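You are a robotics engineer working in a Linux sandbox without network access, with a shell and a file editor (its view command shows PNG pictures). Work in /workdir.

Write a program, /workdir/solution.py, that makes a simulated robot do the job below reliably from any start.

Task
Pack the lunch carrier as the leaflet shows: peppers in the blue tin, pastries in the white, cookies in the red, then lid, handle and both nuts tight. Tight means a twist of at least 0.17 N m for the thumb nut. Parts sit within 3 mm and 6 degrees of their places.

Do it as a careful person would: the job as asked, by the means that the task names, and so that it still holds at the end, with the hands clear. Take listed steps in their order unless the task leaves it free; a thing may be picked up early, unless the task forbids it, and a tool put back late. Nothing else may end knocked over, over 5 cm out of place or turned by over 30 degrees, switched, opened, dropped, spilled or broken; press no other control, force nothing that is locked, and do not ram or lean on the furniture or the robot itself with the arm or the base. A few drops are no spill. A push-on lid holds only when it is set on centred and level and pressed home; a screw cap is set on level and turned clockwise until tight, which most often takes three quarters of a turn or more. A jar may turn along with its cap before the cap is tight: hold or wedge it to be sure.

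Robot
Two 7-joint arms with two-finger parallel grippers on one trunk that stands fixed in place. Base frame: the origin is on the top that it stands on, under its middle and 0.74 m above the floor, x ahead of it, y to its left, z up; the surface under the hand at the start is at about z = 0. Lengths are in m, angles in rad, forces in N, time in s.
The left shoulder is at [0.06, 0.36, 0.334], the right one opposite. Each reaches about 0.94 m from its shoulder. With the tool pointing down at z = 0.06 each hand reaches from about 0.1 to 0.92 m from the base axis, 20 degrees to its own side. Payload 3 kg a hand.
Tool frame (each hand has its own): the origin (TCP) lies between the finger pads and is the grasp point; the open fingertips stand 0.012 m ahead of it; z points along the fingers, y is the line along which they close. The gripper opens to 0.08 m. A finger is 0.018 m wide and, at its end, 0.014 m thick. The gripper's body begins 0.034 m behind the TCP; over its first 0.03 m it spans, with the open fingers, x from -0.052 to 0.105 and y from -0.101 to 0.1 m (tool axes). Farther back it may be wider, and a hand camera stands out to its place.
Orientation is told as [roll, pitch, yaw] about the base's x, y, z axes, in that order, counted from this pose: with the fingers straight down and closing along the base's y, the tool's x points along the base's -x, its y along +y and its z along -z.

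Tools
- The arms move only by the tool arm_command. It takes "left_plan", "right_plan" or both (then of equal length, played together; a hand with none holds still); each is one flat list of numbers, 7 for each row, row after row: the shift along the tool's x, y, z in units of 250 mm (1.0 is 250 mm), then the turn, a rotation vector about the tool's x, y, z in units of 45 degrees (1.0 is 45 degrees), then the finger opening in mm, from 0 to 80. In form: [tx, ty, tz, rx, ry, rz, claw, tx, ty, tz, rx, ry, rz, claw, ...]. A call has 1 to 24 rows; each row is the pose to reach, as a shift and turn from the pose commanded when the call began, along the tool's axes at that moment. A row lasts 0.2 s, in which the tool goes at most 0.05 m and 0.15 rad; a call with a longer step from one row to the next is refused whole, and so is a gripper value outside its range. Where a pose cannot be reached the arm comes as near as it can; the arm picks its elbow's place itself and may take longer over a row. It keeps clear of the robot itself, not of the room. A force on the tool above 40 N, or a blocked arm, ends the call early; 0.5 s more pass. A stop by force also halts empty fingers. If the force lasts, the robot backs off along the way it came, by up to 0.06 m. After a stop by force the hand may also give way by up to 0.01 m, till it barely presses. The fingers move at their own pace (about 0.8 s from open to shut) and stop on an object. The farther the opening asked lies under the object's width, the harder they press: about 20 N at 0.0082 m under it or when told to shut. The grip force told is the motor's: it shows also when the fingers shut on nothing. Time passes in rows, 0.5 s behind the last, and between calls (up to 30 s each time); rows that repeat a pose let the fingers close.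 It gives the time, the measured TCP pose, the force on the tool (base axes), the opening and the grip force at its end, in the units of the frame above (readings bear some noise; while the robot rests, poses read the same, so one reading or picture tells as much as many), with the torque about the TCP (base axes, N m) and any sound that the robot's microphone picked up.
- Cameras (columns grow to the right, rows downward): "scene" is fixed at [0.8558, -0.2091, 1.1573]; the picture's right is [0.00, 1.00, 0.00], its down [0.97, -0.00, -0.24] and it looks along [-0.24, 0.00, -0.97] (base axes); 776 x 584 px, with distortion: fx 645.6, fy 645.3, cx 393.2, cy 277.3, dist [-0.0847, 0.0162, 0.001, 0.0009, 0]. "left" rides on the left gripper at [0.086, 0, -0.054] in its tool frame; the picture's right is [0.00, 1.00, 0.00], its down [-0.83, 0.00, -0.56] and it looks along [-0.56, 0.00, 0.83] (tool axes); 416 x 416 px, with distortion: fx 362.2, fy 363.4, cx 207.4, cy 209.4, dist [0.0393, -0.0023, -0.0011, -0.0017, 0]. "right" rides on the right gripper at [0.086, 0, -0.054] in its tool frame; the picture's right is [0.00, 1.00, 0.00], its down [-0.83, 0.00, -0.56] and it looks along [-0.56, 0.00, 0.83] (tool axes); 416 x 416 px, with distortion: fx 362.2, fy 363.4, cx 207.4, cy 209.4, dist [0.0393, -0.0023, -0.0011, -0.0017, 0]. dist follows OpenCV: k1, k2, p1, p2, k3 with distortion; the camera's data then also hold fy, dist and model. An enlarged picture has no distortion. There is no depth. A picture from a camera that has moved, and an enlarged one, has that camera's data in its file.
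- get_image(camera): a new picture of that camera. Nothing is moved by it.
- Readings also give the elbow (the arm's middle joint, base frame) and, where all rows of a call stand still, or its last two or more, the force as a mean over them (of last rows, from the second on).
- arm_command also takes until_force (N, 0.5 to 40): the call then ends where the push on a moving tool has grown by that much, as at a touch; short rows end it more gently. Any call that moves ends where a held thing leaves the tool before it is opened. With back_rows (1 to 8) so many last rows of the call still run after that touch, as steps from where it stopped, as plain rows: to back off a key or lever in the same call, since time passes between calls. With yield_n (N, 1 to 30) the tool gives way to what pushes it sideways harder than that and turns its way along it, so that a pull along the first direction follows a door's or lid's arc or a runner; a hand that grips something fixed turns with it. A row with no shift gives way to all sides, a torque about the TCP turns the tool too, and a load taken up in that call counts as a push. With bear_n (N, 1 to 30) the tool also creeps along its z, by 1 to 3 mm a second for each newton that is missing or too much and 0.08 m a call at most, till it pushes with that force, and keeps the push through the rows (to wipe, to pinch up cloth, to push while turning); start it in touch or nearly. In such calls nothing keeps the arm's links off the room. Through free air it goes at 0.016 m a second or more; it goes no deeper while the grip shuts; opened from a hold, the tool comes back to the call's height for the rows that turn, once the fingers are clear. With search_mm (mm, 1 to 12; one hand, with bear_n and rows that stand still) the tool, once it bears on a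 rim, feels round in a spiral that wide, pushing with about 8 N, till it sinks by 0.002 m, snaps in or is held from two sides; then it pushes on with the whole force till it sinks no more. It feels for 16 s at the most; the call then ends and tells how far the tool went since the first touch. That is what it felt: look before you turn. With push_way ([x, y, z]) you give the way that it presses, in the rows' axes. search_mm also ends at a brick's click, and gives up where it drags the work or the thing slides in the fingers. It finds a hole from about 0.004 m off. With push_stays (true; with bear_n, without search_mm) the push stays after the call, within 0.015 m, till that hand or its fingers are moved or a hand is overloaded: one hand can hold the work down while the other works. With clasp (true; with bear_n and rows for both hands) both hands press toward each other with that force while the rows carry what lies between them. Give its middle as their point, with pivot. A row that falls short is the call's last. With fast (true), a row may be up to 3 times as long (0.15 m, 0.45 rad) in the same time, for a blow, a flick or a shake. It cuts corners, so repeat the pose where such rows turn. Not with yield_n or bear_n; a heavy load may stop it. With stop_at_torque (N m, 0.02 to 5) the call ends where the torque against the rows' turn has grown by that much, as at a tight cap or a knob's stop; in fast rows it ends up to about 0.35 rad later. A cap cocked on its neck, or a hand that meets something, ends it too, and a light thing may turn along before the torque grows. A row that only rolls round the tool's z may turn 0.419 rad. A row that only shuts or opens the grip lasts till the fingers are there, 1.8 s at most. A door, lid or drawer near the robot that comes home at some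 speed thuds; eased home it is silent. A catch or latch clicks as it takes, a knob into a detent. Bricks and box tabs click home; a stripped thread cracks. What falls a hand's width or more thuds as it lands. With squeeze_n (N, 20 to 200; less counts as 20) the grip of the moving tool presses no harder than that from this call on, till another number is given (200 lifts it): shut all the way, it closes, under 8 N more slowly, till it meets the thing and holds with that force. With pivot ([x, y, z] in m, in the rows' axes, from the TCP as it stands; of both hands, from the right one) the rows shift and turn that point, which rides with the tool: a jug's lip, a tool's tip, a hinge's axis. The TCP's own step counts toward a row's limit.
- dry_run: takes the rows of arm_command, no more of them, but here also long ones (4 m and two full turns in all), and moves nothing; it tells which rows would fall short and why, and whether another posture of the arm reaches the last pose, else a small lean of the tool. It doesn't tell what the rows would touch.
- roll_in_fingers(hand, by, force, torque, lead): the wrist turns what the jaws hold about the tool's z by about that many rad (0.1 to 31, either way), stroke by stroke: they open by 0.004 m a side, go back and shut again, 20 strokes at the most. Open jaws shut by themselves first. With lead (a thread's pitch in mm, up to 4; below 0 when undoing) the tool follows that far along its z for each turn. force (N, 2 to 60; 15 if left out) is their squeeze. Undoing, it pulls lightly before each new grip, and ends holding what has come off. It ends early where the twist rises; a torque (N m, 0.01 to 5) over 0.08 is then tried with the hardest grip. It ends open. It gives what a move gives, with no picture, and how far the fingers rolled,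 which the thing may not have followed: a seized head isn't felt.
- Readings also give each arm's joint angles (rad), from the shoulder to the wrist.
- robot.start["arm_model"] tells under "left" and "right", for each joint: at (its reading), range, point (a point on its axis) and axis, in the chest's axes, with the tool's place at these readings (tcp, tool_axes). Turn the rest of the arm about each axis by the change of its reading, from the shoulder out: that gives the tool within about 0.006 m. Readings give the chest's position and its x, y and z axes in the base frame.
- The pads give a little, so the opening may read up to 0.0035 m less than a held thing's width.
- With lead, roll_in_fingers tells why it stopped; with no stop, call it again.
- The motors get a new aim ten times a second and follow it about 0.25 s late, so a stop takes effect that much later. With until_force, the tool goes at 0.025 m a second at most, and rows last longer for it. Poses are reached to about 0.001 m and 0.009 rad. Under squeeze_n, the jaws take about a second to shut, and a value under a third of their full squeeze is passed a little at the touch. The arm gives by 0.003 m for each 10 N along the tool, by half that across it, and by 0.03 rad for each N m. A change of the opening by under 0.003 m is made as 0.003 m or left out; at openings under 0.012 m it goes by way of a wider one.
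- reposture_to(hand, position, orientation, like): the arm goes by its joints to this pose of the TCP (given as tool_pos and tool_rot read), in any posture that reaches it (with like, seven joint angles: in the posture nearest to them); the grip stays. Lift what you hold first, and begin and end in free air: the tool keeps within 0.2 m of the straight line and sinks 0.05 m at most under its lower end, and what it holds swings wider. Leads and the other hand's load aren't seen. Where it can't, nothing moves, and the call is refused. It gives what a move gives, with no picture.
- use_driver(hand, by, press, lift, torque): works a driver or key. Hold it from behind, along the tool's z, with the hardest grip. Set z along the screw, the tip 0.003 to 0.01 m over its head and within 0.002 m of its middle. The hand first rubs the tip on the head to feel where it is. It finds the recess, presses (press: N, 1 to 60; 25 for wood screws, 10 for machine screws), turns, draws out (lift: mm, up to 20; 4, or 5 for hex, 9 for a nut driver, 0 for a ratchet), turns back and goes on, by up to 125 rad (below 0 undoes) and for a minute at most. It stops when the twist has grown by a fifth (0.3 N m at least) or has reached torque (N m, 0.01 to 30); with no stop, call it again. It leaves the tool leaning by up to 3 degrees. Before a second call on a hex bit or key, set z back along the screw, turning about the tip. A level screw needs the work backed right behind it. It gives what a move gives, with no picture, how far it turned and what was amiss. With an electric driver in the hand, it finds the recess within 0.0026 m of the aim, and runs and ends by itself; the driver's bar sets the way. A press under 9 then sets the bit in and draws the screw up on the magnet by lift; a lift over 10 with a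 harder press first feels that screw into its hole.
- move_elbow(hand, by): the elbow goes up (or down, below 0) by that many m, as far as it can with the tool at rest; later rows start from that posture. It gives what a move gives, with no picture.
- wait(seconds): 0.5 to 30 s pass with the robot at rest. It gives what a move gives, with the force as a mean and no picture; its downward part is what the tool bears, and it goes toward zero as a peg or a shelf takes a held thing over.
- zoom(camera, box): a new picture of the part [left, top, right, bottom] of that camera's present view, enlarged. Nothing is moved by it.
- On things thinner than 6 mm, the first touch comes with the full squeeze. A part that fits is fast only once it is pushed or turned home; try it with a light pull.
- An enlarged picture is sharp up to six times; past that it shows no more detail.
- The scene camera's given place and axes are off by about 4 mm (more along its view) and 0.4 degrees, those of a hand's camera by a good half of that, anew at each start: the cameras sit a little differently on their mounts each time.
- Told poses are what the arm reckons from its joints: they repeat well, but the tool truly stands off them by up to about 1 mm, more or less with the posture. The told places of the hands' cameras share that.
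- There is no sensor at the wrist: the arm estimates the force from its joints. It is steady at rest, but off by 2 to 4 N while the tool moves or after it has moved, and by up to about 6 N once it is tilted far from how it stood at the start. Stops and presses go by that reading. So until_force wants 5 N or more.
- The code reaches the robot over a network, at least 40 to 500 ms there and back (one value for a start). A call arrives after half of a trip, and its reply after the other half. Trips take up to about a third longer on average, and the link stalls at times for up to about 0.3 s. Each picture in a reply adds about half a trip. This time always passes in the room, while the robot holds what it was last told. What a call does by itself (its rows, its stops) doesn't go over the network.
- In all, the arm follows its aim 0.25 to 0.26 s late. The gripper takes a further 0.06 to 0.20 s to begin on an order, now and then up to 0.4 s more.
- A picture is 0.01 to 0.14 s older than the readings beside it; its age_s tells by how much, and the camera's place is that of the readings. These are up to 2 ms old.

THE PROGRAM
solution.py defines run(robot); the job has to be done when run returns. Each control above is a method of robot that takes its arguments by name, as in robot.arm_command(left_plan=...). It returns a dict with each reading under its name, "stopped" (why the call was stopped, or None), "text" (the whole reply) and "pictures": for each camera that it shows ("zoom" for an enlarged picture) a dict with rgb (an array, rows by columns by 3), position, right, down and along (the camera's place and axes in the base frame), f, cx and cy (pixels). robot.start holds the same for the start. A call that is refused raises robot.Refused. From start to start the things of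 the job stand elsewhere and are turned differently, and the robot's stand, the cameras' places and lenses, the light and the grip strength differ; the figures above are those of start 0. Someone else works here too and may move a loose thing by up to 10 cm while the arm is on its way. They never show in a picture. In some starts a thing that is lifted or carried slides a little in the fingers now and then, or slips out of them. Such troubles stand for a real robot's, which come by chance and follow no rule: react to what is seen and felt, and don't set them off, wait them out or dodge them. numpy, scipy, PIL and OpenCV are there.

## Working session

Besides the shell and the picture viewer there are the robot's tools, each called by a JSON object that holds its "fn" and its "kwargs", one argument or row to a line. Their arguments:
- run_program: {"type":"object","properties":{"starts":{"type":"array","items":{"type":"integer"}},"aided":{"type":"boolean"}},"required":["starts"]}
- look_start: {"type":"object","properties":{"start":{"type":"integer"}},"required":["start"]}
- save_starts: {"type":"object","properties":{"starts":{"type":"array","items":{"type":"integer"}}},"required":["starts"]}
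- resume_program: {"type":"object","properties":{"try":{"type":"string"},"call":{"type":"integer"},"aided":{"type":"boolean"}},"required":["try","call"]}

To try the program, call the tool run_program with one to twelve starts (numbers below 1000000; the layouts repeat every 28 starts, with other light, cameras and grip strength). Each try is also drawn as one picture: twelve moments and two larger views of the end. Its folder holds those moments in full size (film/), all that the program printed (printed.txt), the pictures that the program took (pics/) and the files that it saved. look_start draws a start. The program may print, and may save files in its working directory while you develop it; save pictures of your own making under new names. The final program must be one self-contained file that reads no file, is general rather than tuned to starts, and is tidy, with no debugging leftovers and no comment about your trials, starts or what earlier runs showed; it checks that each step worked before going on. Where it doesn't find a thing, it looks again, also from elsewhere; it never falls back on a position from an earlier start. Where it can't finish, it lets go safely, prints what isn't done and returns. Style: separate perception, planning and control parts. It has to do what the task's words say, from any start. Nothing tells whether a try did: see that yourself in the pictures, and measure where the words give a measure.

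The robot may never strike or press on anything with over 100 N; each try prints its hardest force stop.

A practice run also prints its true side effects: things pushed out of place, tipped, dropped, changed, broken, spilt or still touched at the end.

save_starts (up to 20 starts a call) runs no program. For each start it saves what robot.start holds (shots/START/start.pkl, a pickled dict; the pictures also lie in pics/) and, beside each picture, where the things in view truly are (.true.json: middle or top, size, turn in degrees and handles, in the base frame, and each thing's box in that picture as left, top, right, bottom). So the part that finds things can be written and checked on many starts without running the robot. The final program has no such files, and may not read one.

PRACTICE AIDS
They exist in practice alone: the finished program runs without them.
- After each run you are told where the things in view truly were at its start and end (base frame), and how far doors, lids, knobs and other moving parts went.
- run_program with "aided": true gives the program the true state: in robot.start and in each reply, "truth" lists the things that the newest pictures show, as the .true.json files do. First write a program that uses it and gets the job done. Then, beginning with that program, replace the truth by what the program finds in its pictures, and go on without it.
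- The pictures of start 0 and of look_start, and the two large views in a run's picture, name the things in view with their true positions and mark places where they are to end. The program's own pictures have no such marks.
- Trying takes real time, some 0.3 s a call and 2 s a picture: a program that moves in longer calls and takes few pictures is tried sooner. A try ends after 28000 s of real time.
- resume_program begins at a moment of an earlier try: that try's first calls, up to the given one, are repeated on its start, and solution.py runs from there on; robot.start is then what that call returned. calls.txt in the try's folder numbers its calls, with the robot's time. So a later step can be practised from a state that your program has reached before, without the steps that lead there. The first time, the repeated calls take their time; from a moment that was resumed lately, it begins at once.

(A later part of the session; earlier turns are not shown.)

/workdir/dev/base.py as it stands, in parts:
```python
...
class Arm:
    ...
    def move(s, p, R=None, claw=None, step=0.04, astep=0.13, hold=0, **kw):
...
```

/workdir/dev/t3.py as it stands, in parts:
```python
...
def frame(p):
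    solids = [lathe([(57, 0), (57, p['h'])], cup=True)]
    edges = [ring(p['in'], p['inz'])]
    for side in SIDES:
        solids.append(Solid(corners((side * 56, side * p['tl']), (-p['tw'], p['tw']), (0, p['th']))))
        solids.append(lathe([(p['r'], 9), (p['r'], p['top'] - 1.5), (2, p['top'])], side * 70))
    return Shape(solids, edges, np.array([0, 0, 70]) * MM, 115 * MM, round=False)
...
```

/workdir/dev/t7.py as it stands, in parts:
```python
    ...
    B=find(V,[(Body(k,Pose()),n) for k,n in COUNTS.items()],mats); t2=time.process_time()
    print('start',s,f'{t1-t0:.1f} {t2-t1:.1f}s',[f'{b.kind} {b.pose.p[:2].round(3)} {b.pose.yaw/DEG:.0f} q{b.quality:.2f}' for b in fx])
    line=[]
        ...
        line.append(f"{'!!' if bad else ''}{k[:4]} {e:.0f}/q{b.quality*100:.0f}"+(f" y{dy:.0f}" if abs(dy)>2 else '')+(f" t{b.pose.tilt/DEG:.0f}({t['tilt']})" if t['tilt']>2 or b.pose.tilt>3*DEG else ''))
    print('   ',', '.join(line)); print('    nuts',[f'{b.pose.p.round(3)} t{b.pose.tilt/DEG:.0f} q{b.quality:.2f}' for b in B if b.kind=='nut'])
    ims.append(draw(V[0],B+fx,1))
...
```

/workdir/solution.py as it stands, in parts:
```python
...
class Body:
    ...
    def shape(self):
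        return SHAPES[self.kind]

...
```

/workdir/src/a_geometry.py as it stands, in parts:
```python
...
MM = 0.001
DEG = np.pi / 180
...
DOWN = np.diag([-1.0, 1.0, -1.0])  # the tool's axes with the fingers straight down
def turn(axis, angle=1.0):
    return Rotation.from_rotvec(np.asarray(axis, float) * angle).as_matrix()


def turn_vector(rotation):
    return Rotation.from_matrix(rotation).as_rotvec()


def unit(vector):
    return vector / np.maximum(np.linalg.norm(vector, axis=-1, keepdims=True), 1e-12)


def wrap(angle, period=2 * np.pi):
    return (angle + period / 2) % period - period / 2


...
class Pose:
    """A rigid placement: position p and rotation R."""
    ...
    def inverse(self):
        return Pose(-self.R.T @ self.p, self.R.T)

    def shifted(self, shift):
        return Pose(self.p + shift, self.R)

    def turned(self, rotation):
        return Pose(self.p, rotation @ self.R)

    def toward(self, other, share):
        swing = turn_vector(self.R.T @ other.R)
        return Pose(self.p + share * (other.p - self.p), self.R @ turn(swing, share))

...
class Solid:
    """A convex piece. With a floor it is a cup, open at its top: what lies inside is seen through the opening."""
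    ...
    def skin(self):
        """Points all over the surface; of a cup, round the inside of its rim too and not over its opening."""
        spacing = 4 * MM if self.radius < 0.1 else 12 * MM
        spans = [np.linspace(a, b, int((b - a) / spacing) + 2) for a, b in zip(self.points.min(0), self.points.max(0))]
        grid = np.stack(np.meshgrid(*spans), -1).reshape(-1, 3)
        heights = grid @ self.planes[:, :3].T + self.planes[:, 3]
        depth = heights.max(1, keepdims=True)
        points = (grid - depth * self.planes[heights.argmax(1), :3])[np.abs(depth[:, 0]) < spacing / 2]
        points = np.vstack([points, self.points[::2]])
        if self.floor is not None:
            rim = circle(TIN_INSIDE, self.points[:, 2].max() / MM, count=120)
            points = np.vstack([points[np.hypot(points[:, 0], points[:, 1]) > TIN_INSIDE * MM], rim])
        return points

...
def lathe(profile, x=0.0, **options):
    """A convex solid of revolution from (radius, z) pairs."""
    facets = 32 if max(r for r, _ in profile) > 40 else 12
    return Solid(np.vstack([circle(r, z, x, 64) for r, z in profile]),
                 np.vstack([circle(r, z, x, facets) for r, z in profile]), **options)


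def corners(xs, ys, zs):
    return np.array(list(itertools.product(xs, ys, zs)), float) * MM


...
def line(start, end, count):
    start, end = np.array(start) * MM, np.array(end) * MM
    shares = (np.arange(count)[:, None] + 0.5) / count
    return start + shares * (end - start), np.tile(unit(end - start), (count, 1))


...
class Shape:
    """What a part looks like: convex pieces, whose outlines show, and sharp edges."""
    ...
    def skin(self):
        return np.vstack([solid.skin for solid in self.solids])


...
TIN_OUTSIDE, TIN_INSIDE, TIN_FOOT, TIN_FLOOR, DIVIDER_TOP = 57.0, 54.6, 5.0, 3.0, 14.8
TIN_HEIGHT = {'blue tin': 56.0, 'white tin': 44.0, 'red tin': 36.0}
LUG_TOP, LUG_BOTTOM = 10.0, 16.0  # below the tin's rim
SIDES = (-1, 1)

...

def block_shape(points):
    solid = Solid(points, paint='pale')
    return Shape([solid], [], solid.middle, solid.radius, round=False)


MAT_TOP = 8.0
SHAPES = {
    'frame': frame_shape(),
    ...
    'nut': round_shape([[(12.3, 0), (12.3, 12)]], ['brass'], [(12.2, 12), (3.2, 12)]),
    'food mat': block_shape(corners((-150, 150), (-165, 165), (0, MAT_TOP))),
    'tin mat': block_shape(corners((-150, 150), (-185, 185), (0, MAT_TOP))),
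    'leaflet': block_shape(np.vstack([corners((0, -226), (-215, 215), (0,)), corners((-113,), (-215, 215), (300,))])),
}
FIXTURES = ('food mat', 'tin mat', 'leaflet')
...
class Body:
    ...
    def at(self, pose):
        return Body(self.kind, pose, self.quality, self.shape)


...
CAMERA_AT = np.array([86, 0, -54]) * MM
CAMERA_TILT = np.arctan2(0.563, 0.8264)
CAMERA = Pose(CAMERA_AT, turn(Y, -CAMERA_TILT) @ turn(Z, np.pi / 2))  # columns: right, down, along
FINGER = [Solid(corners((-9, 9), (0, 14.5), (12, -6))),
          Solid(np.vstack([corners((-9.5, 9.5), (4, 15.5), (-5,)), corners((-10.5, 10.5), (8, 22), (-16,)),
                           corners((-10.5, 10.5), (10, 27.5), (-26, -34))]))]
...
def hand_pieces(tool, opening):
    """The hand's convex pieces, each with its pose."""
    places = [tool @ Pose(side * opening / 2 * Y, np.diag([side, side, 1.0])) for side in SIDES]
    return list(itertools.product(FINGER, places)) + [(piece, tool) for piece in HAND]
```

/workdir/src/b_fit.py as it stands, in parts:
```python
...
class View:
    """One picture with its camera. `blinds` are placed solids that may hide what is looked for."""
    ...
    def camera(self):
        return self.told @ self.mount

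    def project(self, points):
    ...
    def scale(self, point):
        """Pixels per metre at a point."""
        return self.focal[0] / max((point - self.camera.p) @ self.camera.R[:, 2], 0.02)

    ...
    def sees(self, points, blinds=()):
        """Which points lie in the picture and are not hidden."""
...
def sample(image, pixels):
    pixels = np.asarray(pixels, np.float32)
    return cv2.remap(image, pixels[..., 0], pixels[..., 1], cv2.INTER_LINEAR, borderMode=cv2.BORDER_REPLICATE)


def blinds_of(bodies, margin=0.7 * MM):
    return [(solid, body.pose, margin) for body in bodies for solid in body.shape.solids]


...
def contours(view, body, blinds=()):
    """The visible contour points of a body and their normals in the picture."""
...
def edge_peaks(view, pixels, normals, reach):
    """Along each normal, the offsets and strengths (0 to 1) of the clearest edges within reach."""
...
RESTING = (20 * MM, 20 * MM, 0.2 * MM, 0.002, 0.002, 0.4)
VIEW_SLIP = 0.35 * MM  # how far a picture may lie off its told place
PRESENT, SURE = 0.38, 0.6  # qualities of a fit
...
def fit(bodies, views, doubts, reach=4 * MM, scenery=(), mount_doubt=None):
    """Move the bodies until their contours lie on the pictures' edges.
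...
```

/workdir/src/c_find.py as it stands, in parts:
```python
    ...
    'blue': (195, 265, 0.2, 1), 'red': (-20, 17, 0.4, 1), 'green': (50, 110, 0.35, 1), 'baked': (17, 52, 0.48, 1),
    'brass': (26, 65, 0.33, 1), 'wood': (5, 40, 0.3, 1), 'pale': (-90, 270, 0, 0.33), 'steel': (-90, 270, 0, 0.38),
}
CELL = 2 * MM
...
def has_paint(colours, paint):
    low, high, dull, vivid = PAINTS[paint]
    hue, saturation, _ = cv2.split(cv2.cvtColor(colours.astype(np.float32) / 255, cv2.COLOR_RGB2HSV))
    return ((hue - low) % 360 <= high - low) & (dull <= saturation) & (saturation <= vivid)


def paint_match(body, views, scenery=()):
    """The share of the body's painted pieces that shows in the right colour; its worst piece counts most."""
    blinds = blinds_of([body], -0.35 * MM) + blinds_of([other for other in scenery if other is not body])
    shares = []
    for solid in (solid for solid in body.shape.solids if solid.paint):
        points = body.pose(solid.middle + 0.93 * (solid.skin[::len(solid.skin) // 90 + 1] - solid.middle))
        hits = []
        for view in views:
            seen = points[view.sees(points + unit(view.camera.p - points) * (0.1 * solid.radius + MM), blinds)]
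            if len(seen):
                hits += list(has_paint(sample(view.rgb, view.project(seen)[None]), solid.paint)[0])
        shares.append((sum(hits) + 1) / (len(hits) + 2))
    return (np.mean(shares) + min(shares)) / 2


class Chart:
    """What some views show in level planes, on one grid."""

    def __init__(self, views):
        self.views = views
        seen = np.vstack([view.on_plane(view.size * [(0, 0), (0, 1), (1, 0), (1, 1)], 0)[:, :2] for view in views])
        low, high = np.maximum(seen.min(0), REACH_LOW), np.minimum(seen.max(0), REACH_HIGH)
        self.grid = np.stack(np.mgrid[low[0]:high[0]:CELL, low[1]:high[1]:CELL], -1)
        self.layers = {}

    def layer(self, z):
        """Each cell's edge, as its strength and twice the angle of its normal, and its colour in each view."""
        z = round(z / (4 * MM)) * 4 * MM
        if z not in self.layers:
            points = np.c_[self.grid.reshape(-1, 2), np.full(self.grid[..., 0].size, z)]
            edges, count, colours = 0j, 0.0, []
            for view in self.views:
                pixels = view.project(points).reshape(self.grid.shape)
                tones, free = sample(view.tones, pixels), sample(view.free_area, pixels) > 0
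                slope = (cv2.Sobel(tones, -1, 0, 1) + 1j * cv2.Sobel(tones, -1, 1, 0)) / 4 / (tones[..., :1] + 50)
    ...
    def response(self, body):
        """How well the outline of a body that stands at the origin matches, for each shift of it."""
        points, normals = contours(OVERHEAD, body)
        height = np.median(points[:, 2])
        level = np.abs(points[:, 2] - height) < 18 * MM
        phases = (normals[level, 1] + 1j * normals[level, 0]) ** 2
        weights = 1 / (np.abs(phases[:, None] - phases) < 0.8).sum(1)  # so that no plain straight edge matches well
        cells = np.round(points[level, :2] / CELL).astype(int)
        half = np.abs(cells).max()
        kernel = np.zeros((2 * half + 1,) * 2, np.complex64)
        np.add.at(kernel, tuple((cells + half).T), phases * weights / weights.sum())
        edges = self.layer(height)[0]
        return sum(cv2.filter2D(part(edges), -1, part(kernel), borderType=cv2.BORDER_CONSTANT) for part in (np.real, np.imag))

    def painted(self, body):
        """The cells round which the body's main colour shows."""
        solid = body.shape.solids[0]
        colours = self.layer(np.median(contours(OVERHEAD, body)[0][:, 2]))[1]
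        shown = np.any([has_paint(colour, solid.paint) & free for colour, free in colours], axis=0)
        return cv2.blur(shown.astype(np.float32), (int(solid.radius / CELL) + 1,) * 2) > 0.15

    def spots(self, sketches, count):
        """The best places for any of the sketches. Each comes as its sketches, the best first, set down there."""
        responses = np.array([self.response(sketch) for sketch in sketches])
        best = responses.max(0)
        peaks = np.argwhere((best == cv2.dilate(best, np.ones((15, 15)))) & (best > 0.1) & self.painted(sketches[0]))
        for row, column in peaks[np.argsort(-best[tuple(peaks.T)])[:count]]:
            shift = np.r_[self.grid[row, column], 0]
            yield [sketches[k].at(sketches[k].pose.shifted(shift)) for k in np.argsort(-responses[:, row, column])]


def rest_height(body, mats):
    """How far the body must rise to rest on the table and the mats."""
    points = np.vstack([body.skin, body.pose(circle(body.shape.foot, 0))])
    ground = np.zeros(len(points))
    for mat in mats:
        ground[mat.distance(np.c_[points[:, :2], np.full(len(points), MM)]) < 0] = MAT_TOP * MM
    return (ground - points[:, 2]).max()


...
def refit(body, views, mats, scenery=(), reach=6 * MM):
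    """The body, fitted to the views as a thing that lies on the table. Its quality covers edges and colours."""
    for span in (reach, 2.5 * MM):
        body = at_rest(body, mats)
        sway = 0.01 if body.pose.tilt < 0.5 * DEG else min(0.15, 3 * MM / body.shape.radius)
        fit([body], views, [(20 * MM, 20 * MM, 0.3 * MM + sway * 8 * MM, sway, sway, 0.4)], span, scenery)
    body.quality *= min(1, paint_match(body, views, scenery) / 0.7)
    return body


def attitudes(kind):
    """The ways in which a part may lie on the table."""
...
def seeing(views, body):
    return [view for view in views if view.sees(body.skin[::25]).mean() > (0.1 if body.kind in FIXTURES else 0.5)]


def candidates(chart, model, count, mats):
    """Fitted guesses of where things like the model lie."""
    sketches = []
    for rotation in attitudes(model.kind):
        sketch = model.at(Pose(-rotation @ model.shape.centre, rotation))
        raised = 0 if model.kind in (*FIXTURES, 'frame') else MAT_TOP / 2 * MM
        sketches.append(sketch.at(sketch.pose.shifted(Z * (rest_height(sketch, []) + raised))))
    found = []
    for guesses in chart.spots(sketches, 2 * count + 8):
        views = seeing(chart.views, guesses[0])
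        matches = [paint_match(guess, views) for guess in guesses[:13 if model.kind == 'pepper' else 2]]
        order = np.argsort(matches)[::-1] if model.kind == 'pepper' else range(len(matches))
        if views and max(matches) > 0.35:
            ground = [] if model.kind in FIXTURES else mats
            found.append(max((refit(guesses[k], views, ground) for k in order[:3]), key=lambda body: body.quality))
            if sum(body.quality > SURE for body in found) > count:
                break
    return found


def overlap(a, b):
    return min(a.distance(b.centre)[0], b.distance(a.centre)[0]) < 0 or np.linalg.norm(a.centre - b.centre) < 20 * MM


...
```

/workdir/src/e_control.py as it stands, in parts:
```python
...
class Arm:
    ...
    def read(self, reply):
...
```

View /workdir/v/m.png

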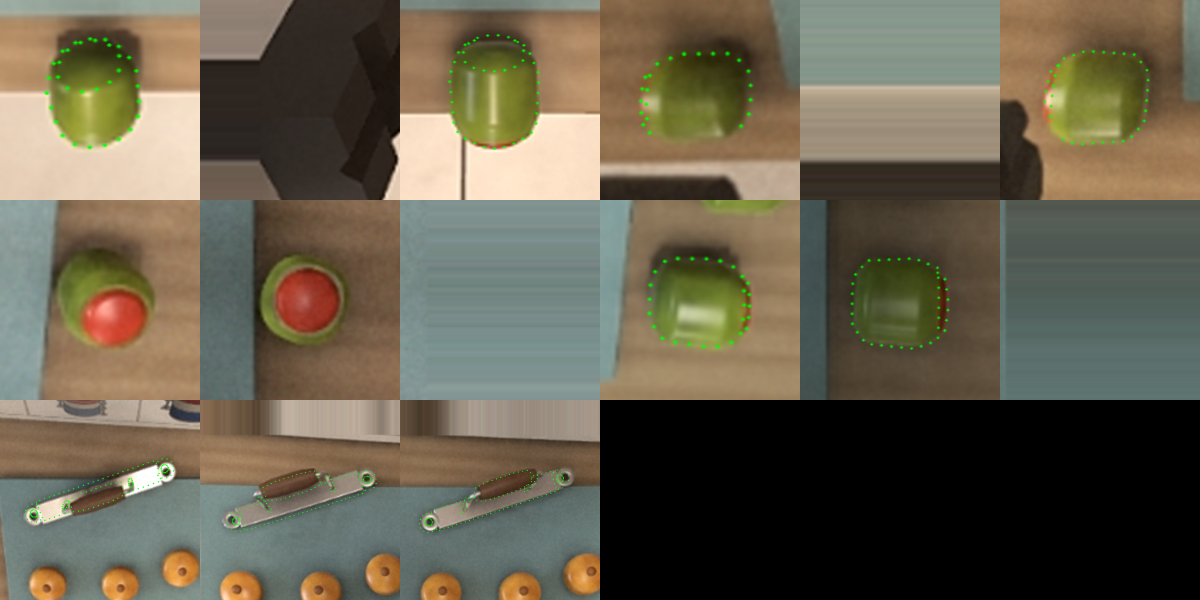

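```bash
cd /workdir && python3 - <<'E'
s=open('src/c_find.py').read()
s=s.replace("""'pale': (-90, 270, 0, 0.33), 'steel': (-90, 270, 0, 0.38),""","""'paper': (-30, 70, 0, 0.33),
    'pale': (-90, 270, 0, 0.33), 'steel': (-90, 270, 0, 0.38),""")
a=s.index("def paint_match"); b=s.index("class Chart")
s=s[:a]+'''def paint_match(body, views, scenery=()):
    """From 0 to 1, whether the body's main piece shows in its colour, and some of each smaller one does too."""
    blinds = blinds_of([body], -0.35 * MM) + blinds_of([other for other in scenery if other is not body])
    match = 1.0
    for number, solid in enumerate(body.shape.solids):
        if not solid.paint:
            continue
        points, hits = body.pose(solid.skin[::len(solid.skin) // 90 + 1]), []
        for view in views:
            if number:
                seen = points[view.sees(points)]
            else:
                inset = points + 0.07 * (body.pose(solid.middle) - points)
                seen = inset[view.sees(inset + unit(view.camera.p - inset) * (0.1 * solid.radius + MM), blinds)]
            if len(seen):
                hits += list(has_paint(sample(view.rgb, view.project(seen)[None]), solid.paint)[0])
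        share = np.mean(hits) if hits else 0.5
        match *= 0.65 + 0.35 * min(1, share / 0.08) if number else min(1, share / 0.7)
    return match


def edge_support(body, views, reach=3 * MM):
    """The share of the body's contour that has an edge near it."""
    strengths = [np.zeros(1)]
    for view in views:
        points, normals = contours(view, body)
        if len(points):
            span = max(2.0, reach * view.scale(body.centre))
            offsets, peaks = edge_peaks(view, view.project(points), normals, span)
            strengths.append((peaks * np.exp(-0.5 * (offsets / span) ** 2)).max(1))
    return np.concatenate(strengths).mean()


'''+s[b:]
s=s.replace("""weights = 1 / (np.abs(phases[:, None] - phases) < 0.8).sum(1)  # so that no plain straight edge matches well""","""weights = 1 / np.maximum((np.abs(phases[:, None] - phases) < 0.8).mean(1), 0.15)  # rare directions tell most""")
s=s.replace("""(int(solid.radius / CELL) + 1,) * 2) > 0.15""","""(int(1.5 * min(solid.radius, 0.06) / CELL),) * 2) > 0.12""")
a=s.index("    def spots("); b=s.index("def rest_height")
s=s[:a]+'''    def spots(self, sketches, count):
        """The places where so many things may be that match a sketch, each with the sketches' order of merit."""
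        responses = np.array([self.response(sketch) for sketch in sketches])
        best = responses.max(0)
        peaks = np.argwhere((best == cv2.dilate(best, np.ones((15, 15)))) & (best > 0.1) & self.painted(sketches[0]))
        peaks = sorted(map(tuple, peaks), key=lambda peak: -best[peak])
        return [(np.r_[self.grid[peak], 0], np.argsort(-responses[(slice(None), *peak)]))
                for peak in peaks[:40 if len(sketches) > 1 else 3 * count + 2]
                if best[peak] > 0.5 * best[peaks[:count][-1]]]


'''+s[b:]
s=s.replace("body.quality *= min(1, paint_match(body, views, scenery) / 0.7)","body.quality *= paint_match(body, views, scenery)")
a=s.index("def candidates"); b=s.index("def overlap")
s=s[:a]+'''def candidates(chart, model, count, mats):
    """Fitted guesses of where things like the model lie."""
    sketches = [model.at(Pose(-rotation @ model.shape.centre, rotation)) for rotation in attitudes(model.kind)]
    raised = 0 if model.kind in (*FIXTURES, 'frame') else MAT_TOP / 2 * MM
    sketches = [sketch.at(sketch.pose.shifted(Z * (rest_height(sketch, []) + raised))) for sketch in sketches]
    ground = mats if raised else []
    oblong = model.kind in (*FIXTURES, 'handle')
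    shortlist = []
    for shift, order in chart.spots(sketches if oblong else sketches[:1], count):
        guesses = [sketches[k].at(sketches[k].pose.shifted(shift)) for k in (order[:2] if oblong else range(len(sketches)))]
        views = seeing(chart.views, guesses[0])
        if views and paint_match(guesses[0], views) > 0.25:
            for guess in guesses:
                guess.quality = edge_support(guess, views) * paint_match(guess, views)
            shortlist.append((sorted(guesses, key=lambda guess: -guess.quality)[:3], views))
    shortlist.sort(key=lambda entry: -entry[0][0].quality)
    return [max((refit(guess, views, ground) for guess in guesses), key=lambda body: body.quality)
            for guesses, views in shortlist[:count + 3]]


'''+s[b:]
open('src/c_find.py','w').write(s)
s=open('src/a_geometry.py').read()
s=s.replace('''def block_shape(points):
    solid = Solid(points, paint='pale')
    return Shape([solid], [], solid.middle, solid.radius, round=False)


MAT_TOP = 8.0
''','''def mat_shape(depth, width):
    solid = Solid(corners((-depth / 2, depth / 2), (-width / 2, width / 2), (0, MAT_TOP)), paint='pale')
    return Shape([solid], [], solid.middle, solid.radius, round=False)


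def leaflet_shape():
    """A tent card, with the origin at the middle of its front foot."""
    tent = Solid(np.vstack([corners((0, -226), (-215, 215), (0,)), corners((-113,), (-215, 215), (300,))]),
                 drawn=False, paint='paper')
    edges = [line((0, -215, 0), (0, 215, 0), 60)] + [line((0, 215 * side, 0), (-57, 215 * side, 150), 20) for side in SIDES]
    return Shape([tent], edges, np.array([-25, 0, 20]) * MM, tent.radius, round=False)


''')
s=s.replace("""    'food mat': block_shape(corners((-150, 150), (-165, 165), (0, MAT_TOP))),
    'tin mat': block_shape(corners((-150, 150), (-185, 185), (0, MAT_TOP))),
    'leaflet': block_shape(np.vstack([corners((0, -226), (-215, 215), (0,)), corners((-113,), (-215, 215), (300,))])),
""","""    'food mat': mat_shape(300, 330),
    'tin mat': mat_shape(300, 370),
    'leaflet': leaflet_shape(),
""")
s=s.replace("SIDES = (-1, 1)","MAT_TOP = 8.0\nSIDES = (-1, 1)")
open('src/a_geometry.py','w').write(s)
s=open('dev/t7.py').read()
s=s.replace("""    print('   ',', '.join(line));""","""    print('   ',', '.join(l for l in line if '!!' in l or 'MISS' in l or int(l.split('/q')[1][:2])<52));""")
s=s.replace("bad=e>5","bad=e>6").replace("f'{b.kind} {b.pose.p[:2].round(3)} {b.pose.yaw/DEG:.0f} q{b.quality:.2f}' for b in fx","f'{b.kind[:4]} {b.pose.p[:2].round(3)} {b.pose.yaw/DEG:.0f} q{b.quality:.2f}' if b.kind=='leaflet' else f'{b.quality:.2f}' for b in fx")
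s=s.replace("print('    nuts',[f'{b.pose.p.round(3)} t{b.pose.tilt/DEG:.0f} q{b.quality:.2f}' for b in B if b.kind=='nut'])","print('    nuts',[f'z{b.pose.p[2]/MM:.0f} t{b.pose.tilt/DEG:.0f} q{b.quality:.2f}' for b in B if b.kind=='nut'])")
open('dev/t7.py','w').write(s)
E
export OMP_NUM_THREADS=1; python3 dev/t7.py 0 1 8 10 11 12 > v/a.txt & python3 dev/t7.py 14 15 18 22 25 27 > v/b.txt; wait; cat v/a.txt v/b.txt
```

```text
start 0 4.9 16.7s ['0.75', 'leaf [0.325 0.096] -4 q0.72', '0.59']
    pepp 1/q45 t83(86)
    nuts ['z8 t0 q0.81', 'z6 t35 q0.79']
start 1 5.1 16.7s ['0.69', '0.63', 'leaf [0.335 0.1  ] 3 q0.61']
    !!pepp 2/q67 t76(86), pepp 2/q46
    nuts ['z-0 t0 q0.83', 'z8 t0 q0.74']
start 8 5.0 17.4s ['leaf [0.315 0.103] -2 q0.74', '0.71', '0.52']
    whit 1/q47 y2, pepp 3/q42 t78(86), pepp 4/q43 t87(86), cook 3/q42
    nuts ['z-0 t0 q0.80', 'z8 t0 q0.78']
start 10 4.6 18.0s ['leaf [0.32  0.177] -3 q0.72', '0.71', '0.55']
    !!hand 9/q52
    nuts ['z-0 t0 q0.77', 'z0 t0 q0.64']
start 11 5.1 19.3s ['0.71', '0.63']
    pepp 4/q48, !!pepp 4/q43 t104(86), !!pepp 3/q48 t0(14), !!cook 9/q55, !!cook 8/q48, !!cook 8/q39, !!hand 10/q45
    nuts ['z8 t0 q0.64', 'z8 t0 q0.63']
start 12 5.0 16.7s ['0.70', '0.56']
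    pepp 3/q46, !!pepp 3/q57 t0(10)
    nuts ['z-0 t0 q0.85', 'z8 t0 q0.83']
start 14 5.1 16.2s ['0.76', '0.75']
    
    nuts ['z8 t0 q0.82', 'z8 t0 q0.80']
start 15 4.8 17.2s ['0.74', 'leaf [0.318 0.07 ] -0 q0.61', '0.60']
    
    nuts ['z8 t0 q0.77', 'z1 t0 q0.61']
start 18 5.5 16.6s ['0.78', '0.61', 'leaf [0.317 0.054] 6 q0.61']
    pepp 2/q43 t79(86), !!cook 4/q63 t0(15)
    nuts ['z8 t0 q0.79', 'z8 t0 q0.70']
start 22 4.8 15.7s ['0.80', 'leaf [0.318 0.1  ] -1 q0.75', '0.64']
    pepp 2/q51
    nuts ['z8 t0 q0.81', 'z8 t0 q0.78']
start 25 5.3 17.4s ['0.69', '0.60', 'leaf [0.317 0.086] 7 q0.57']
    pepp 2/q47, pepp 2/q51, pepp 1/q46
    nuts ['z8 t0 q0.77', 'z8 t0 q0.70']
start 27 5.4 17.3s ['0.78', '0.60', 'leaf [0.317 0.024] 5 q0.54']
    
    nuts ['z8 t0 q0.79', 'z8 t0 q0.78']
```

```bash
cd /workdir; grep -h "DRY" runs/0*/printed.txt | cut -c1-520 | head -5; grep -hoiE "(stopped|ended|the call)[^|]{0,170}" runs/00[5-9]*/printed.txt runs/01[0-2]*/printed.txt | sed 's/[0-9.]\+/N/g' | sort | uniq -c | sort -rn | head -12; head -5 runs/010_start0/calls.txt | cut -c1-200; grep -h "touch\|^roll" runs/010_start*/printed.txt | cut -c1-420 | head
```

```text
DRY {'stopped': None, 'text': 'every row is in reach', 'every row is in reach': ''}
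DRY {'stopped': None, 'text': 'left hand would fall short: row 2 (row 2: joint 7 at its end (1 is at the shoulder); short by 0.049 m and 0.244 rad; another posture of the arm reaches the last pose)', 'left hand would fall short': 'row 2 (row 2: joint 7 at its end (1 is at the shoulder); short by 0.049 m and 0.244 rad; another posture of the arm reaches the last pose)'}
DRY {'stopped': None, 'text': 'every row is in reach', 'every row is in reach': ''}
DRY {'stopped': None, 'text': 'left hand would fall short: row 2 (row 2: the arm is stretched; short by 0.074 m and 0.14 rad; no clear posture reaches the last pose from here)', 'left hand would fall short': 'row 2 (row 2: the arm is stretched; short by 0.074 m and 0.14 rad; no clear posture reaches the last pose from here)'}
     30 stopped in row N (left hand): the held thing left the tool; the commanded pose is now the measured one'] 
      7 stopped in row N (right hand):
      6 stopped in row N (left hand): the held thing left the tool; the commanded pose is now the measured one']
      4 stopped in row N (right hand): the force on the tool changed by as much as was asked; the commanded pose now lies on the row's line, as far along as the tool got"]
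      4 stopped in row N (right hand): the force on the tool changed by as much as was asked; the commanded pose now lies on the row's line, as far along as the tool got
      3 stopped in row N (right hand): the force on the tool changed by as much as was asked; the commanded pose now lies on the row's line, as far along as the tool got [ N -N
      2 stopped': None, 'text': 'every row is in reach', 'every row is in reach': ''}
      2 stopped in row N (left hand): the held thing left the tool; the commanded pose is now the measured one'] (N, N, [])
      1 stopped': None, 'text': 'left hand would fall short: row N (row N: the arm is stretched; short by N m and N rad; no clear posture reaches the last pose from here)', 'left
      1 stopped': None, 'text': 'left hand would fall short: row N (row N: joint N at its end (N is at the shoulder); short by N m and N rad; another posture of the arm reaches 
      1 stopped in row N (right hand): the force on the tool changed by as much as was asked; the commanded pose now lies on the row's line, as far along as the tool got [ N -N  
      1 stopped in row N (left hand): the held thing left the tool; the commanded pose is now the measured one', 'stops so far: N, the hardest at N N'] 
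1 2.8 s arm_command
2 6.8 s arm_command
3 7.0 s zoom
4 9.9 s arm_command
5 10.0 s zoom
touch [ 539.9 -162.7  175.1] [ 538.7202 -163.0504  165.065 ] [4.2 1.4 2.2] stopped in row 2 (left hand): the force on the tool changed by as much as was asked; the commanded pose now lies on the row's line, as far along as the tool got
roll 50.4 [ 538.8 -162.4  174.5] 154.58415636605523 0.0357 [ 1.2 -0.5  1.7] [-0.31 -0.17  0.05] None ['fingers rolled: 6.999', 'strokes: 3']
roll 118.8 [ 545.5 -167.1  169. ] 94.7127597239528 0.0357 [0.3 0.1 0.4] [-0.37 -0.1   0.05] None ['fingers rolled: 19.897', 'strokes: 7']
```

```bash
cd /workdir && python3 - <<'E'
s=open('src/a_geometry.py').read()
s=s.replace("spacing = 4 * MM if self.radius < 0.1 else 12 * MM","spacing = 4 * MM if self.radius < 0.15 else 12 * MM")
s=s.replace("points = np.vstack([points, self.points[::2]])","points = np.vstack([points, self.points[::1 + len(self.points) // 100]])")
s=s.replace("facets = 32 if max(r for r, _ in profile) > 40 else 12","facets = 32 if max(r for r, _ in profile) > 40 else 16")
s+='''

def hand_skin(opening):
    """Points all over the hand, in its tool frame."""
    return np.vstack([pose(piece.skin) for piece, pose in hand_pieces(Pose(), opening)])
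'''
open('src/a_geometry.py','w').write(s)
s=open('src/b_fit.py').read()
s=s.replace("VIEW_SLIP = 0.35 * MM","VIEW_SLIP = 0.6 * MM")
open('src/b_fit.py','w').write(s)
E
cat > src/d_plan.py <<'E'

# ======================================================================================================
# Planning: routes and viewpoints
# ======================================================================================================

ROW_SHIFT, ROW_TURN, ROW_ROLL = 0.045, 0.135, 0.4  # the most that a row may do
HEADROOM = 15 * MM


def attitude(heading, lean=0.0):
    """Tool axes for a hand whose camera faces along the heading; a positive lean swings the camera up."""
    return turn(Z, heading) @ turn(Y, lean) @ DOWN


def heading_of(tool):
    return Pose(R=tool.R @ DOWN).yaw


def bearing(vector):
    return float(np.arctan2(vector[1], vector[0]))


def eye_pose(target, distance, heading, slant):
    """The tool pose from which the camera looks at the target, by `slant` off the vertical."""
    axes = attitude(heading, CAMERA_TILT - slant)
    return Pose(target - distance * axes @ CAMERA.R[:, 2] - axes @ CAMERA_AT, axes)


class Terrain:
    """The height of whatever stands on the table, with each thing widened by a margin."""
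    LOW, HIGH = REACH_LOW - 0.15, REACH_HIGH + 0.15

    def __init__(self, bodies, margin):
        self.step = np.clip(margin / 3, 0.7 * MM, 4 * MM)
        self.heights = np.zeros(((self.HIGH - self.LOW) / self.step).astype(int), np.float32)
        for body in bodies:
            for solid in body.shape.solids:
                self.add(solid, body.pose, margin)

    def cells(self, points):
        return np.clip(((points[:, :2] - self.LOW) / self.step).round().astype(int), 0, np.array(self.heights.shape) - 1)

    def add(self, solid, pose, margin):
        points = pose(solid.points)
        first, last = self.cells(np.array([points.min(0) - margin, points.max(0) + margin]))
        window = np.s_[first[0]:last[0] + 1, first[1]:last[1] + 1]
        places = np.stack(np.mgrid[window], -1) * self.step + self.LOW - pose.p[:2]
        normals = solid.planes[:, :3] @ pose.R.T
        slack = margin * np.hypot(normals[:, 0], normals[:, 1]) - solid.planes[:, 3] - places @ normals[:, :2].T
        upper = normals[:, 2] > -1e-4
        top = (slack[..., upper] / np.maximum(normals[upper, 2], 1e-4)).min(-1)
        covered = top >= (slack[..., ~upper] / normals[~upper, 2]).max(-1)
        if solid.floor is not None:
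            top[np.linalg.norm(places, axis=-1) < TIN_INSIDE * MM - margin] = solid.floor * MM
        self.heights[window] = np.maximum(self.heights[window], np.where(covered, top + pose.p[2], 0))

    def gap(self, points):
        """How far the points may sink before one of them touches; below zero, how far they must rise."""
        return float((points[:, 2] - self.heights[tuple(self.cells(points).T)]).min())


def straight(start, *goals, pace=1.0):
    """Rows along straight lines through the goals."""
    route = []
    for goal in goals:
        distance, angle = start.gap(goal)
        count = int(max(distance / ROW_SHIFT, angle / ROW_TURN) / pace) + 1
        route += [start.toward(goal, (k + 1) / count) for k in range(count)]
        start = goal
    return route


def sweep(start, goal, swing, count):
    """Poses from the start to the goal, with the heading swung by the given angle on the way."""
    unswung = goal.turned(turn(Z, -swing))
    return [start.toward(unswung, share).turned(turn(Z, swing * share)) for share in np.linspace(0, 1, count + 1)]


def transit(start, goal, swing, terrain, skin):
    """Rows from the start to the goal that take the skin's points over the terrain, and no higher."""
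    distance, angle = start.gap(goal.turned(turn(Z, -swing)))
    poses = sweep(start, goal, swing, int(max(distance / 0.02, (angle + abs(swing)) / 0.12)) + 1)
    needed = np.array([pose.p[2] + max(0, HEADROOM - terrain.gap(pose(skin))) for pose in poses])
    needed = np.maximum(needed, np.maximum(np.r_[needed[1:], 0], np.r_[0, needed[:-1]]) - 5 * MM)
    apart = np.abs(np.arange(len(poses))[:, None] - np.arange(len(poses)))
    needed = (needed - apart * 0.025).max(1)
    heights = np.minimum(np.maximum.accumulate(needed), np.maximum.accumulate(needed[::-1])[::-1])
    raised = [Pose((*pose.p[:2], height), pose.R) for pose, height in zip(poses, heights)]
    route, fine = [start], straight(start, *raised, goal, pace=0.2)
    for pose, following in zip(fine, fine[1:]):
        distance, angle = route[-1].gap(following)
        if distance > ROW_SHIFT or angle > ROW_TURN:
            route.append(pose)
    return route[1:] + [goal]


# ======================================================================================================
# Planning: the places on the carrier, and grips
# ======================================================================================================

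SEATS = {'blue tin': 4.5, 'white tin': 55.5, 'red tin': 94.5, 'lid': 125.0, 'handle': 151.0}  # over the frame's foot
QUADRANTS = [(22.5, 22.5), (-22.5, -22.5), (-22.5, 22.5), (22.5, -22.5)]
FILLINGS = {  # each tin's food, and the places in it
    'blue tin': ('pepper', QUADRANTS),
    'white tin': ('pastry', [(27.5, 0), (-27.5, 0)]),
    'red tin': ('cookie', QUADRANTS),
}


@dataclass
class Hold:
    """How a part is held, in millimetres: its width, the opening to ask for, and the TCP's height over its base."""
    width: float
    claw: float
    height: float


HOLDS = {
    'pepper': Hold(39, 35, 33), 'pastry': Hold(50, 47, 21), 'cookie': Hold(40, 37, 16.5),  # soft or brittle
    'nut': Hold(24.6, 0, 15.5), 'lid': Hold(25.4, 0, 27), 'handle': Hold(15.5, 0, 36.2),
    **{name: Hold(8, 0, height - 5) for name, height in TIN_HEIGHT.items()},
}
FOOD_LEAN, FOOD_INSET = 14 * DEG, 5.5 * MM  # so the hand clears the rods, and the fingertips the tin's wall
HEADINGS = np.arange(0, 360, 15) * DEG


@dataclass
class Grip:
    """The tool's pose in a part's frame, the part's width there, and how much less this grip is liked."""
    pose: Pose
    width: float
    cost: float = 0.0

    @property
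    def opening(self):
        return min(self.width + 13 * MM, 80 * MM)

    def spun(self, angle):
        return Grip(Pose(R=turn(Z, angle)) @ self.pose, self.width, self.cost)


def usual_grips(kind):
    """The grips by which a part is put into the carrier; for round parts, those at one heading."""
    hold = HOLDS[kind]
    point, width = Z * hold.height * MM, hold.width * MM
    if kind in TIN_HEIGHT:
        wall = (TIN_INSIDE + TIN_OUTSIDE) / 2 * MM * Y
        return [Grip(Pose(point + side * wall, attitude(heading)), width) for side in SIDES for heading in (0, np.pi)]
    if kind == 'handle':
        return [Grip(Pose(point, turn(X, roll * DEG) @ attitude(heading)), width, abs(roll) / 8)
                for roll in (0, -12, 12, -24, 24) for heading in (0, np.pi)]
    if kind in ('nut', 'lid'):
        return [Grip(Pose(point, DOWN), width)]
    point = point + X * FOOD_INSET
    return [Grip(Pose(point, attitude(0, FOOD_LEAN)), width), Grip(Pose(point, attitude(np.pi, -FOOD_LEAN)), width, 2.0)]


def righting_grips(body):
    """Grips that close along the level axis about which a fallen part must turn to stand."""
    height, width = {'pepper': (24, 39), 'pastry': (14, 50), 'cookie': (12, 40), 'nut': (10, 24.6), 'lid': (22, 25.4),
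                     'handle': (24, 72)}.get(body.kind, (None, None))
    if height is None:
        return []
    up = body.pose.R.T @ Z
    away = np.sign(up[1]) * np.pi / 2 if body.kind == 'handle' else bearing(up)
    grips = []
    for lean, flip, (along, raised) in itertools.product(
            np.arange(0, body.pose.tilt + 2 * DEG, 4 * DEG), (0, np.pi), ((0, 0), (3, 3), (6, 7))):
        axes = turn(Z, away) @ turn(Y, lean) @ turn(Z, flip) @ DOWN
        point = (Z * (height + along) + turn(Z, away)[:, 0] * raised) * MM
        grips.append(Grip(Pose(point, axes), width * MM, raised / 4))
    return grips


class Room:
    """Judges how much room the hand has among some bodies when it comes straight down."""
    MARGINS = (7 * MM, 4 * MM, 2 * MM)

    def __init__(self, bodies):
        self.terrains = [Terrain(bodies, margin) for margin in self.MARGINS]

    def cost(self, tool, skin):
        """Nothing for ample room, more for less, and infinity where the hand doesn't fit."""
        points = tool(skin)
        for cost, terrain in zip((0.0, 1.5, 5.0), self.terrains):
            if terrain.gap(points) > 1.5 * MM:
                return cost
        return np.inf


def free_spots(mats, bodies, radius):
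    """Points on the mats with nothing within the radius, the roomiest first."""
    spots = np.vstack([mat.pose(corners(*(np.linspace(-reach, reach, 6) for reach in
                                          (mat.shape.solids[0].points.max(0)[:2] - radius) / MM), (MAT_TOP,)))
                       for mat in mats])
    skins = np.vstack([body.skin[::5, :2] for body in bodies])
    room = np.array([np.linalg.norm(skins - spot[:2], axis=1).min() for spot in spots])
    return [spots[k] for k in np.argsort(-room) if room[k] > radius + 15 * MM]
E
cat > src/e_control.py <<'E'

# ======================================================================================================
# Control: routes to arm commands
# ======================================================================================================

ROWS_PER_CALL = 24
WRIST_MIDDLE, WRIST_SPAN = -45 * DEG, 164 * DEG  # the last joint's range, to either side of its middle


class Mishap(Exception):
    """A step did not go as planned."""


class Arm:
    """One arm: its latest readings, its camera and what it carries."""

    def __init__(self, robot, side):
        self.robot, self.side = robot, side
        self.sign = 1 if side == 'left' else -1
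        self.shoulder = np.array(robot.start['chest position']) + robot.start['arm_model'][side]['point'][0]
        self.lens = robot.start['pictures'][side]
        self.parking = Pose(self.shoulder + (0.38, self.sign * 0.1, 0.02), DOWN)
        self.mount = Pose()
        self.other = None
        self.load = None  # the carried body, with its pose in the tool frame
        self.read(robot.start)
        self.claw = self.opening

    def read(self, reply):
        angles = Rotation.from_euler('xyz', reply[f'{self.side}_tool_rot'])
        self.tool = Pose(reply[f'{self.side}_tool_pos'], angles.as_matrix() @ DOWN)
        self.opening = reply[f'{self.side}_gripper_width']
        self.squeeze = reply[f'{self.side}_gripper_force']
        self.force = np.array(reply[f'{self.side}_ft_force'])
        self.torque = np.array(reply[f'{self.side}_ft_torque'])
        self.joints = np.array(reply[f'{self.side}_joint angles'])

    @property
    def carried(self):
        return self.load and self.load.at(self.tool @ self.load.pose)

    def hold(self, body):
        self.load = body.at(self.tool.inverse() @ body.pose)

    def distance(self, point):
        return float(np.linalg.norm((point - self.shoulder)[:2]))

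    def wrist(self, tool):
        """About how far the last joint would stand off the middle of its range at a pose."""
        return wrap(self.sign * (heading_of(tool) - bearing(tool.p - self.shoulder)) - WRIST_MIDDLE)

    def swing(self, goal):
        """By how much the heading must change on the way to the goal, keeping within the wrist's range."""
        now = self.joints[6] - WRIST_MIDDLE
        now += wrap(self.wrist(self.tool) - now)
        return self.sign * (self.wrist(goal) - now) + wrap(bearing(goal.p - self.shoulder) - bearing(self.tool.p - self.shoulder))

    def effort(self, start, goal):
        """The seconds that a move takes, plus a charge for ending near the arm's limits."""
        seconds = 0.2 * max(start.gap(goal)[0] / ROW_SHIFT, abs(self.wrist(goal) - self.wrist(start)) / ROW_TURN)
        stretch = np.linalg.norm(goal((0, 0, -0.21)) - self.shoulder)
        return seconds + 20 * max(0, abs(self.wrist(goal)) - WRIST_SPAN + 0.25) + 100 * max(0, stretch - 0.72)

    def is_at(self, goal, distance=6 * MM, angle=2 * DEG):
        return all(np.less(self.tool.gap(goal), (distance, angle)))

    def plan(self, route):
        """A route's poses as rows, counted from where the tool stands. A number in a route sets the fingers."""
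        rows, back, pose, claw, spin = [], self.tool.inverse(), self.tool, self.claw, np.zeros(3)
        for item in route:
            pose, claw = (item, claw) if isinstance(item, Pose) else (pose, item)
            step = back @ pose
            short = turn_vector(step.R)
            spin = min(short, short - 2 * np.pi * unit(short), key=lambda option: np.linalg.norm(option - spin))
            rows.append([*step.p / 0.25, *spin / (45 * DEG), float(np.clip(claw / MM, 0, 80))])
        return rows

    def reaches(self, *goals):
        """Whether the arm can go to the goals, one after the other; all but the first lie close together."""
        lead = goals[0].shifted(Z * 0.1)
        route = sweep(self.tool, lead, self.swing(lead), 10)[1:] + list(goals)
        reply = self.robot.dry_run(**{f'{self.side}_plan': np.ravel(self.plan(route)).tolist()})
        return 'fall short' not in reply['text']

    def run(self, route, **options):
        """Play a route. Returns why it was stopped, if it was."""
        return play({self: route}, **options)

    def settle(self, goal, point=(0, 0, 0), tolerance=0.3 * MM):
        """Go to a pose nearby, and correct until a point of the tool frame is where it should be."""
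        for _ in range(3):
            self.run(straight(self.tool, goal, pace=0.6))
            if np.linalg.norm(self.tool(point) - goal(point)) < tolerance and self.is_at(goal, angle=0.4 * DEG):
                break

    def press_to(self, goal, force):
        """Go straight to a pose, slowly. Returns whether a touch of that force ended the move."""
        for _ in range(3):
            stopped = self.run(straight(self.tool, goal, pace=0.5), until_force=force)
            if not slipped(stopped):
                return bool(stopped)
        raise Mishap('the grip does not hold')

    def blinds(self):
        return [(solid, pose, 2 * MM) for solid, pose in hand_pieces(self.tool, self.opening)]

    def look(self, centre=None, radius=None):
        """A picture from the hand's camera; enlarged round a ball, if one is given."""
        if centre is None:
            picture = self.robot.get_image(camera=self.side)['pictures'][self.side]
        else:
            seen = (self.tool @ CAMERA @ self.mount).inverse()(centre)
            depth, edge = max(seen[2], 0.03), min(self.lens['rgb'].shape[:2])
            half = np.clip(self.lens['f'] * radius / depth * np.linalg.norm(seen) / depth, edge / 12, edge / 2)
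            middle = np.clip(seen[:2] / depth * self.lens['f'] + (self.lens['cx'], self.lens['cy']), half, edge - half)
            box = np.r_[middle - half, middle + half].round().astype(int).tolist()
            picture = self.robot.zoom(camera=self.side, box=box)['pictures']['zoom']
        return View(picture, self.mount, self.blinds()[:2 * len(FINGER)] + self.other.blinds())


def slipped(stopped):
    """Whether a call ended because the grip went slack. A light grip does that without losing its load, too."""
    return 'left the tool' in (stopped or '')


def play(routes, **options):
    """Play one call's worth of the routes of one or both arms together. Returns why it was stopped, if it was."""
    plans = {arm: arm.plan(route[:ROWS_PER_CALL]) for arm, route in routes.items()}
    count = max(map(len, plans.values()))
    flat = {f'{arm.side}_plan': np.ravel(rows + rows[-1:] * (count - len(rows))).tolist() for arm, rows in plans.items()}
    reply = next(iter(plans)).robot.arm_command(**flat, **options)
    for arm, rows in plans.items():
        arm.claw = rows[-1][-1] * MM
        arm.read(reply)
        arm.other.read(reply)
    return reply['stopped']
E
```

```text
(no output)
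```

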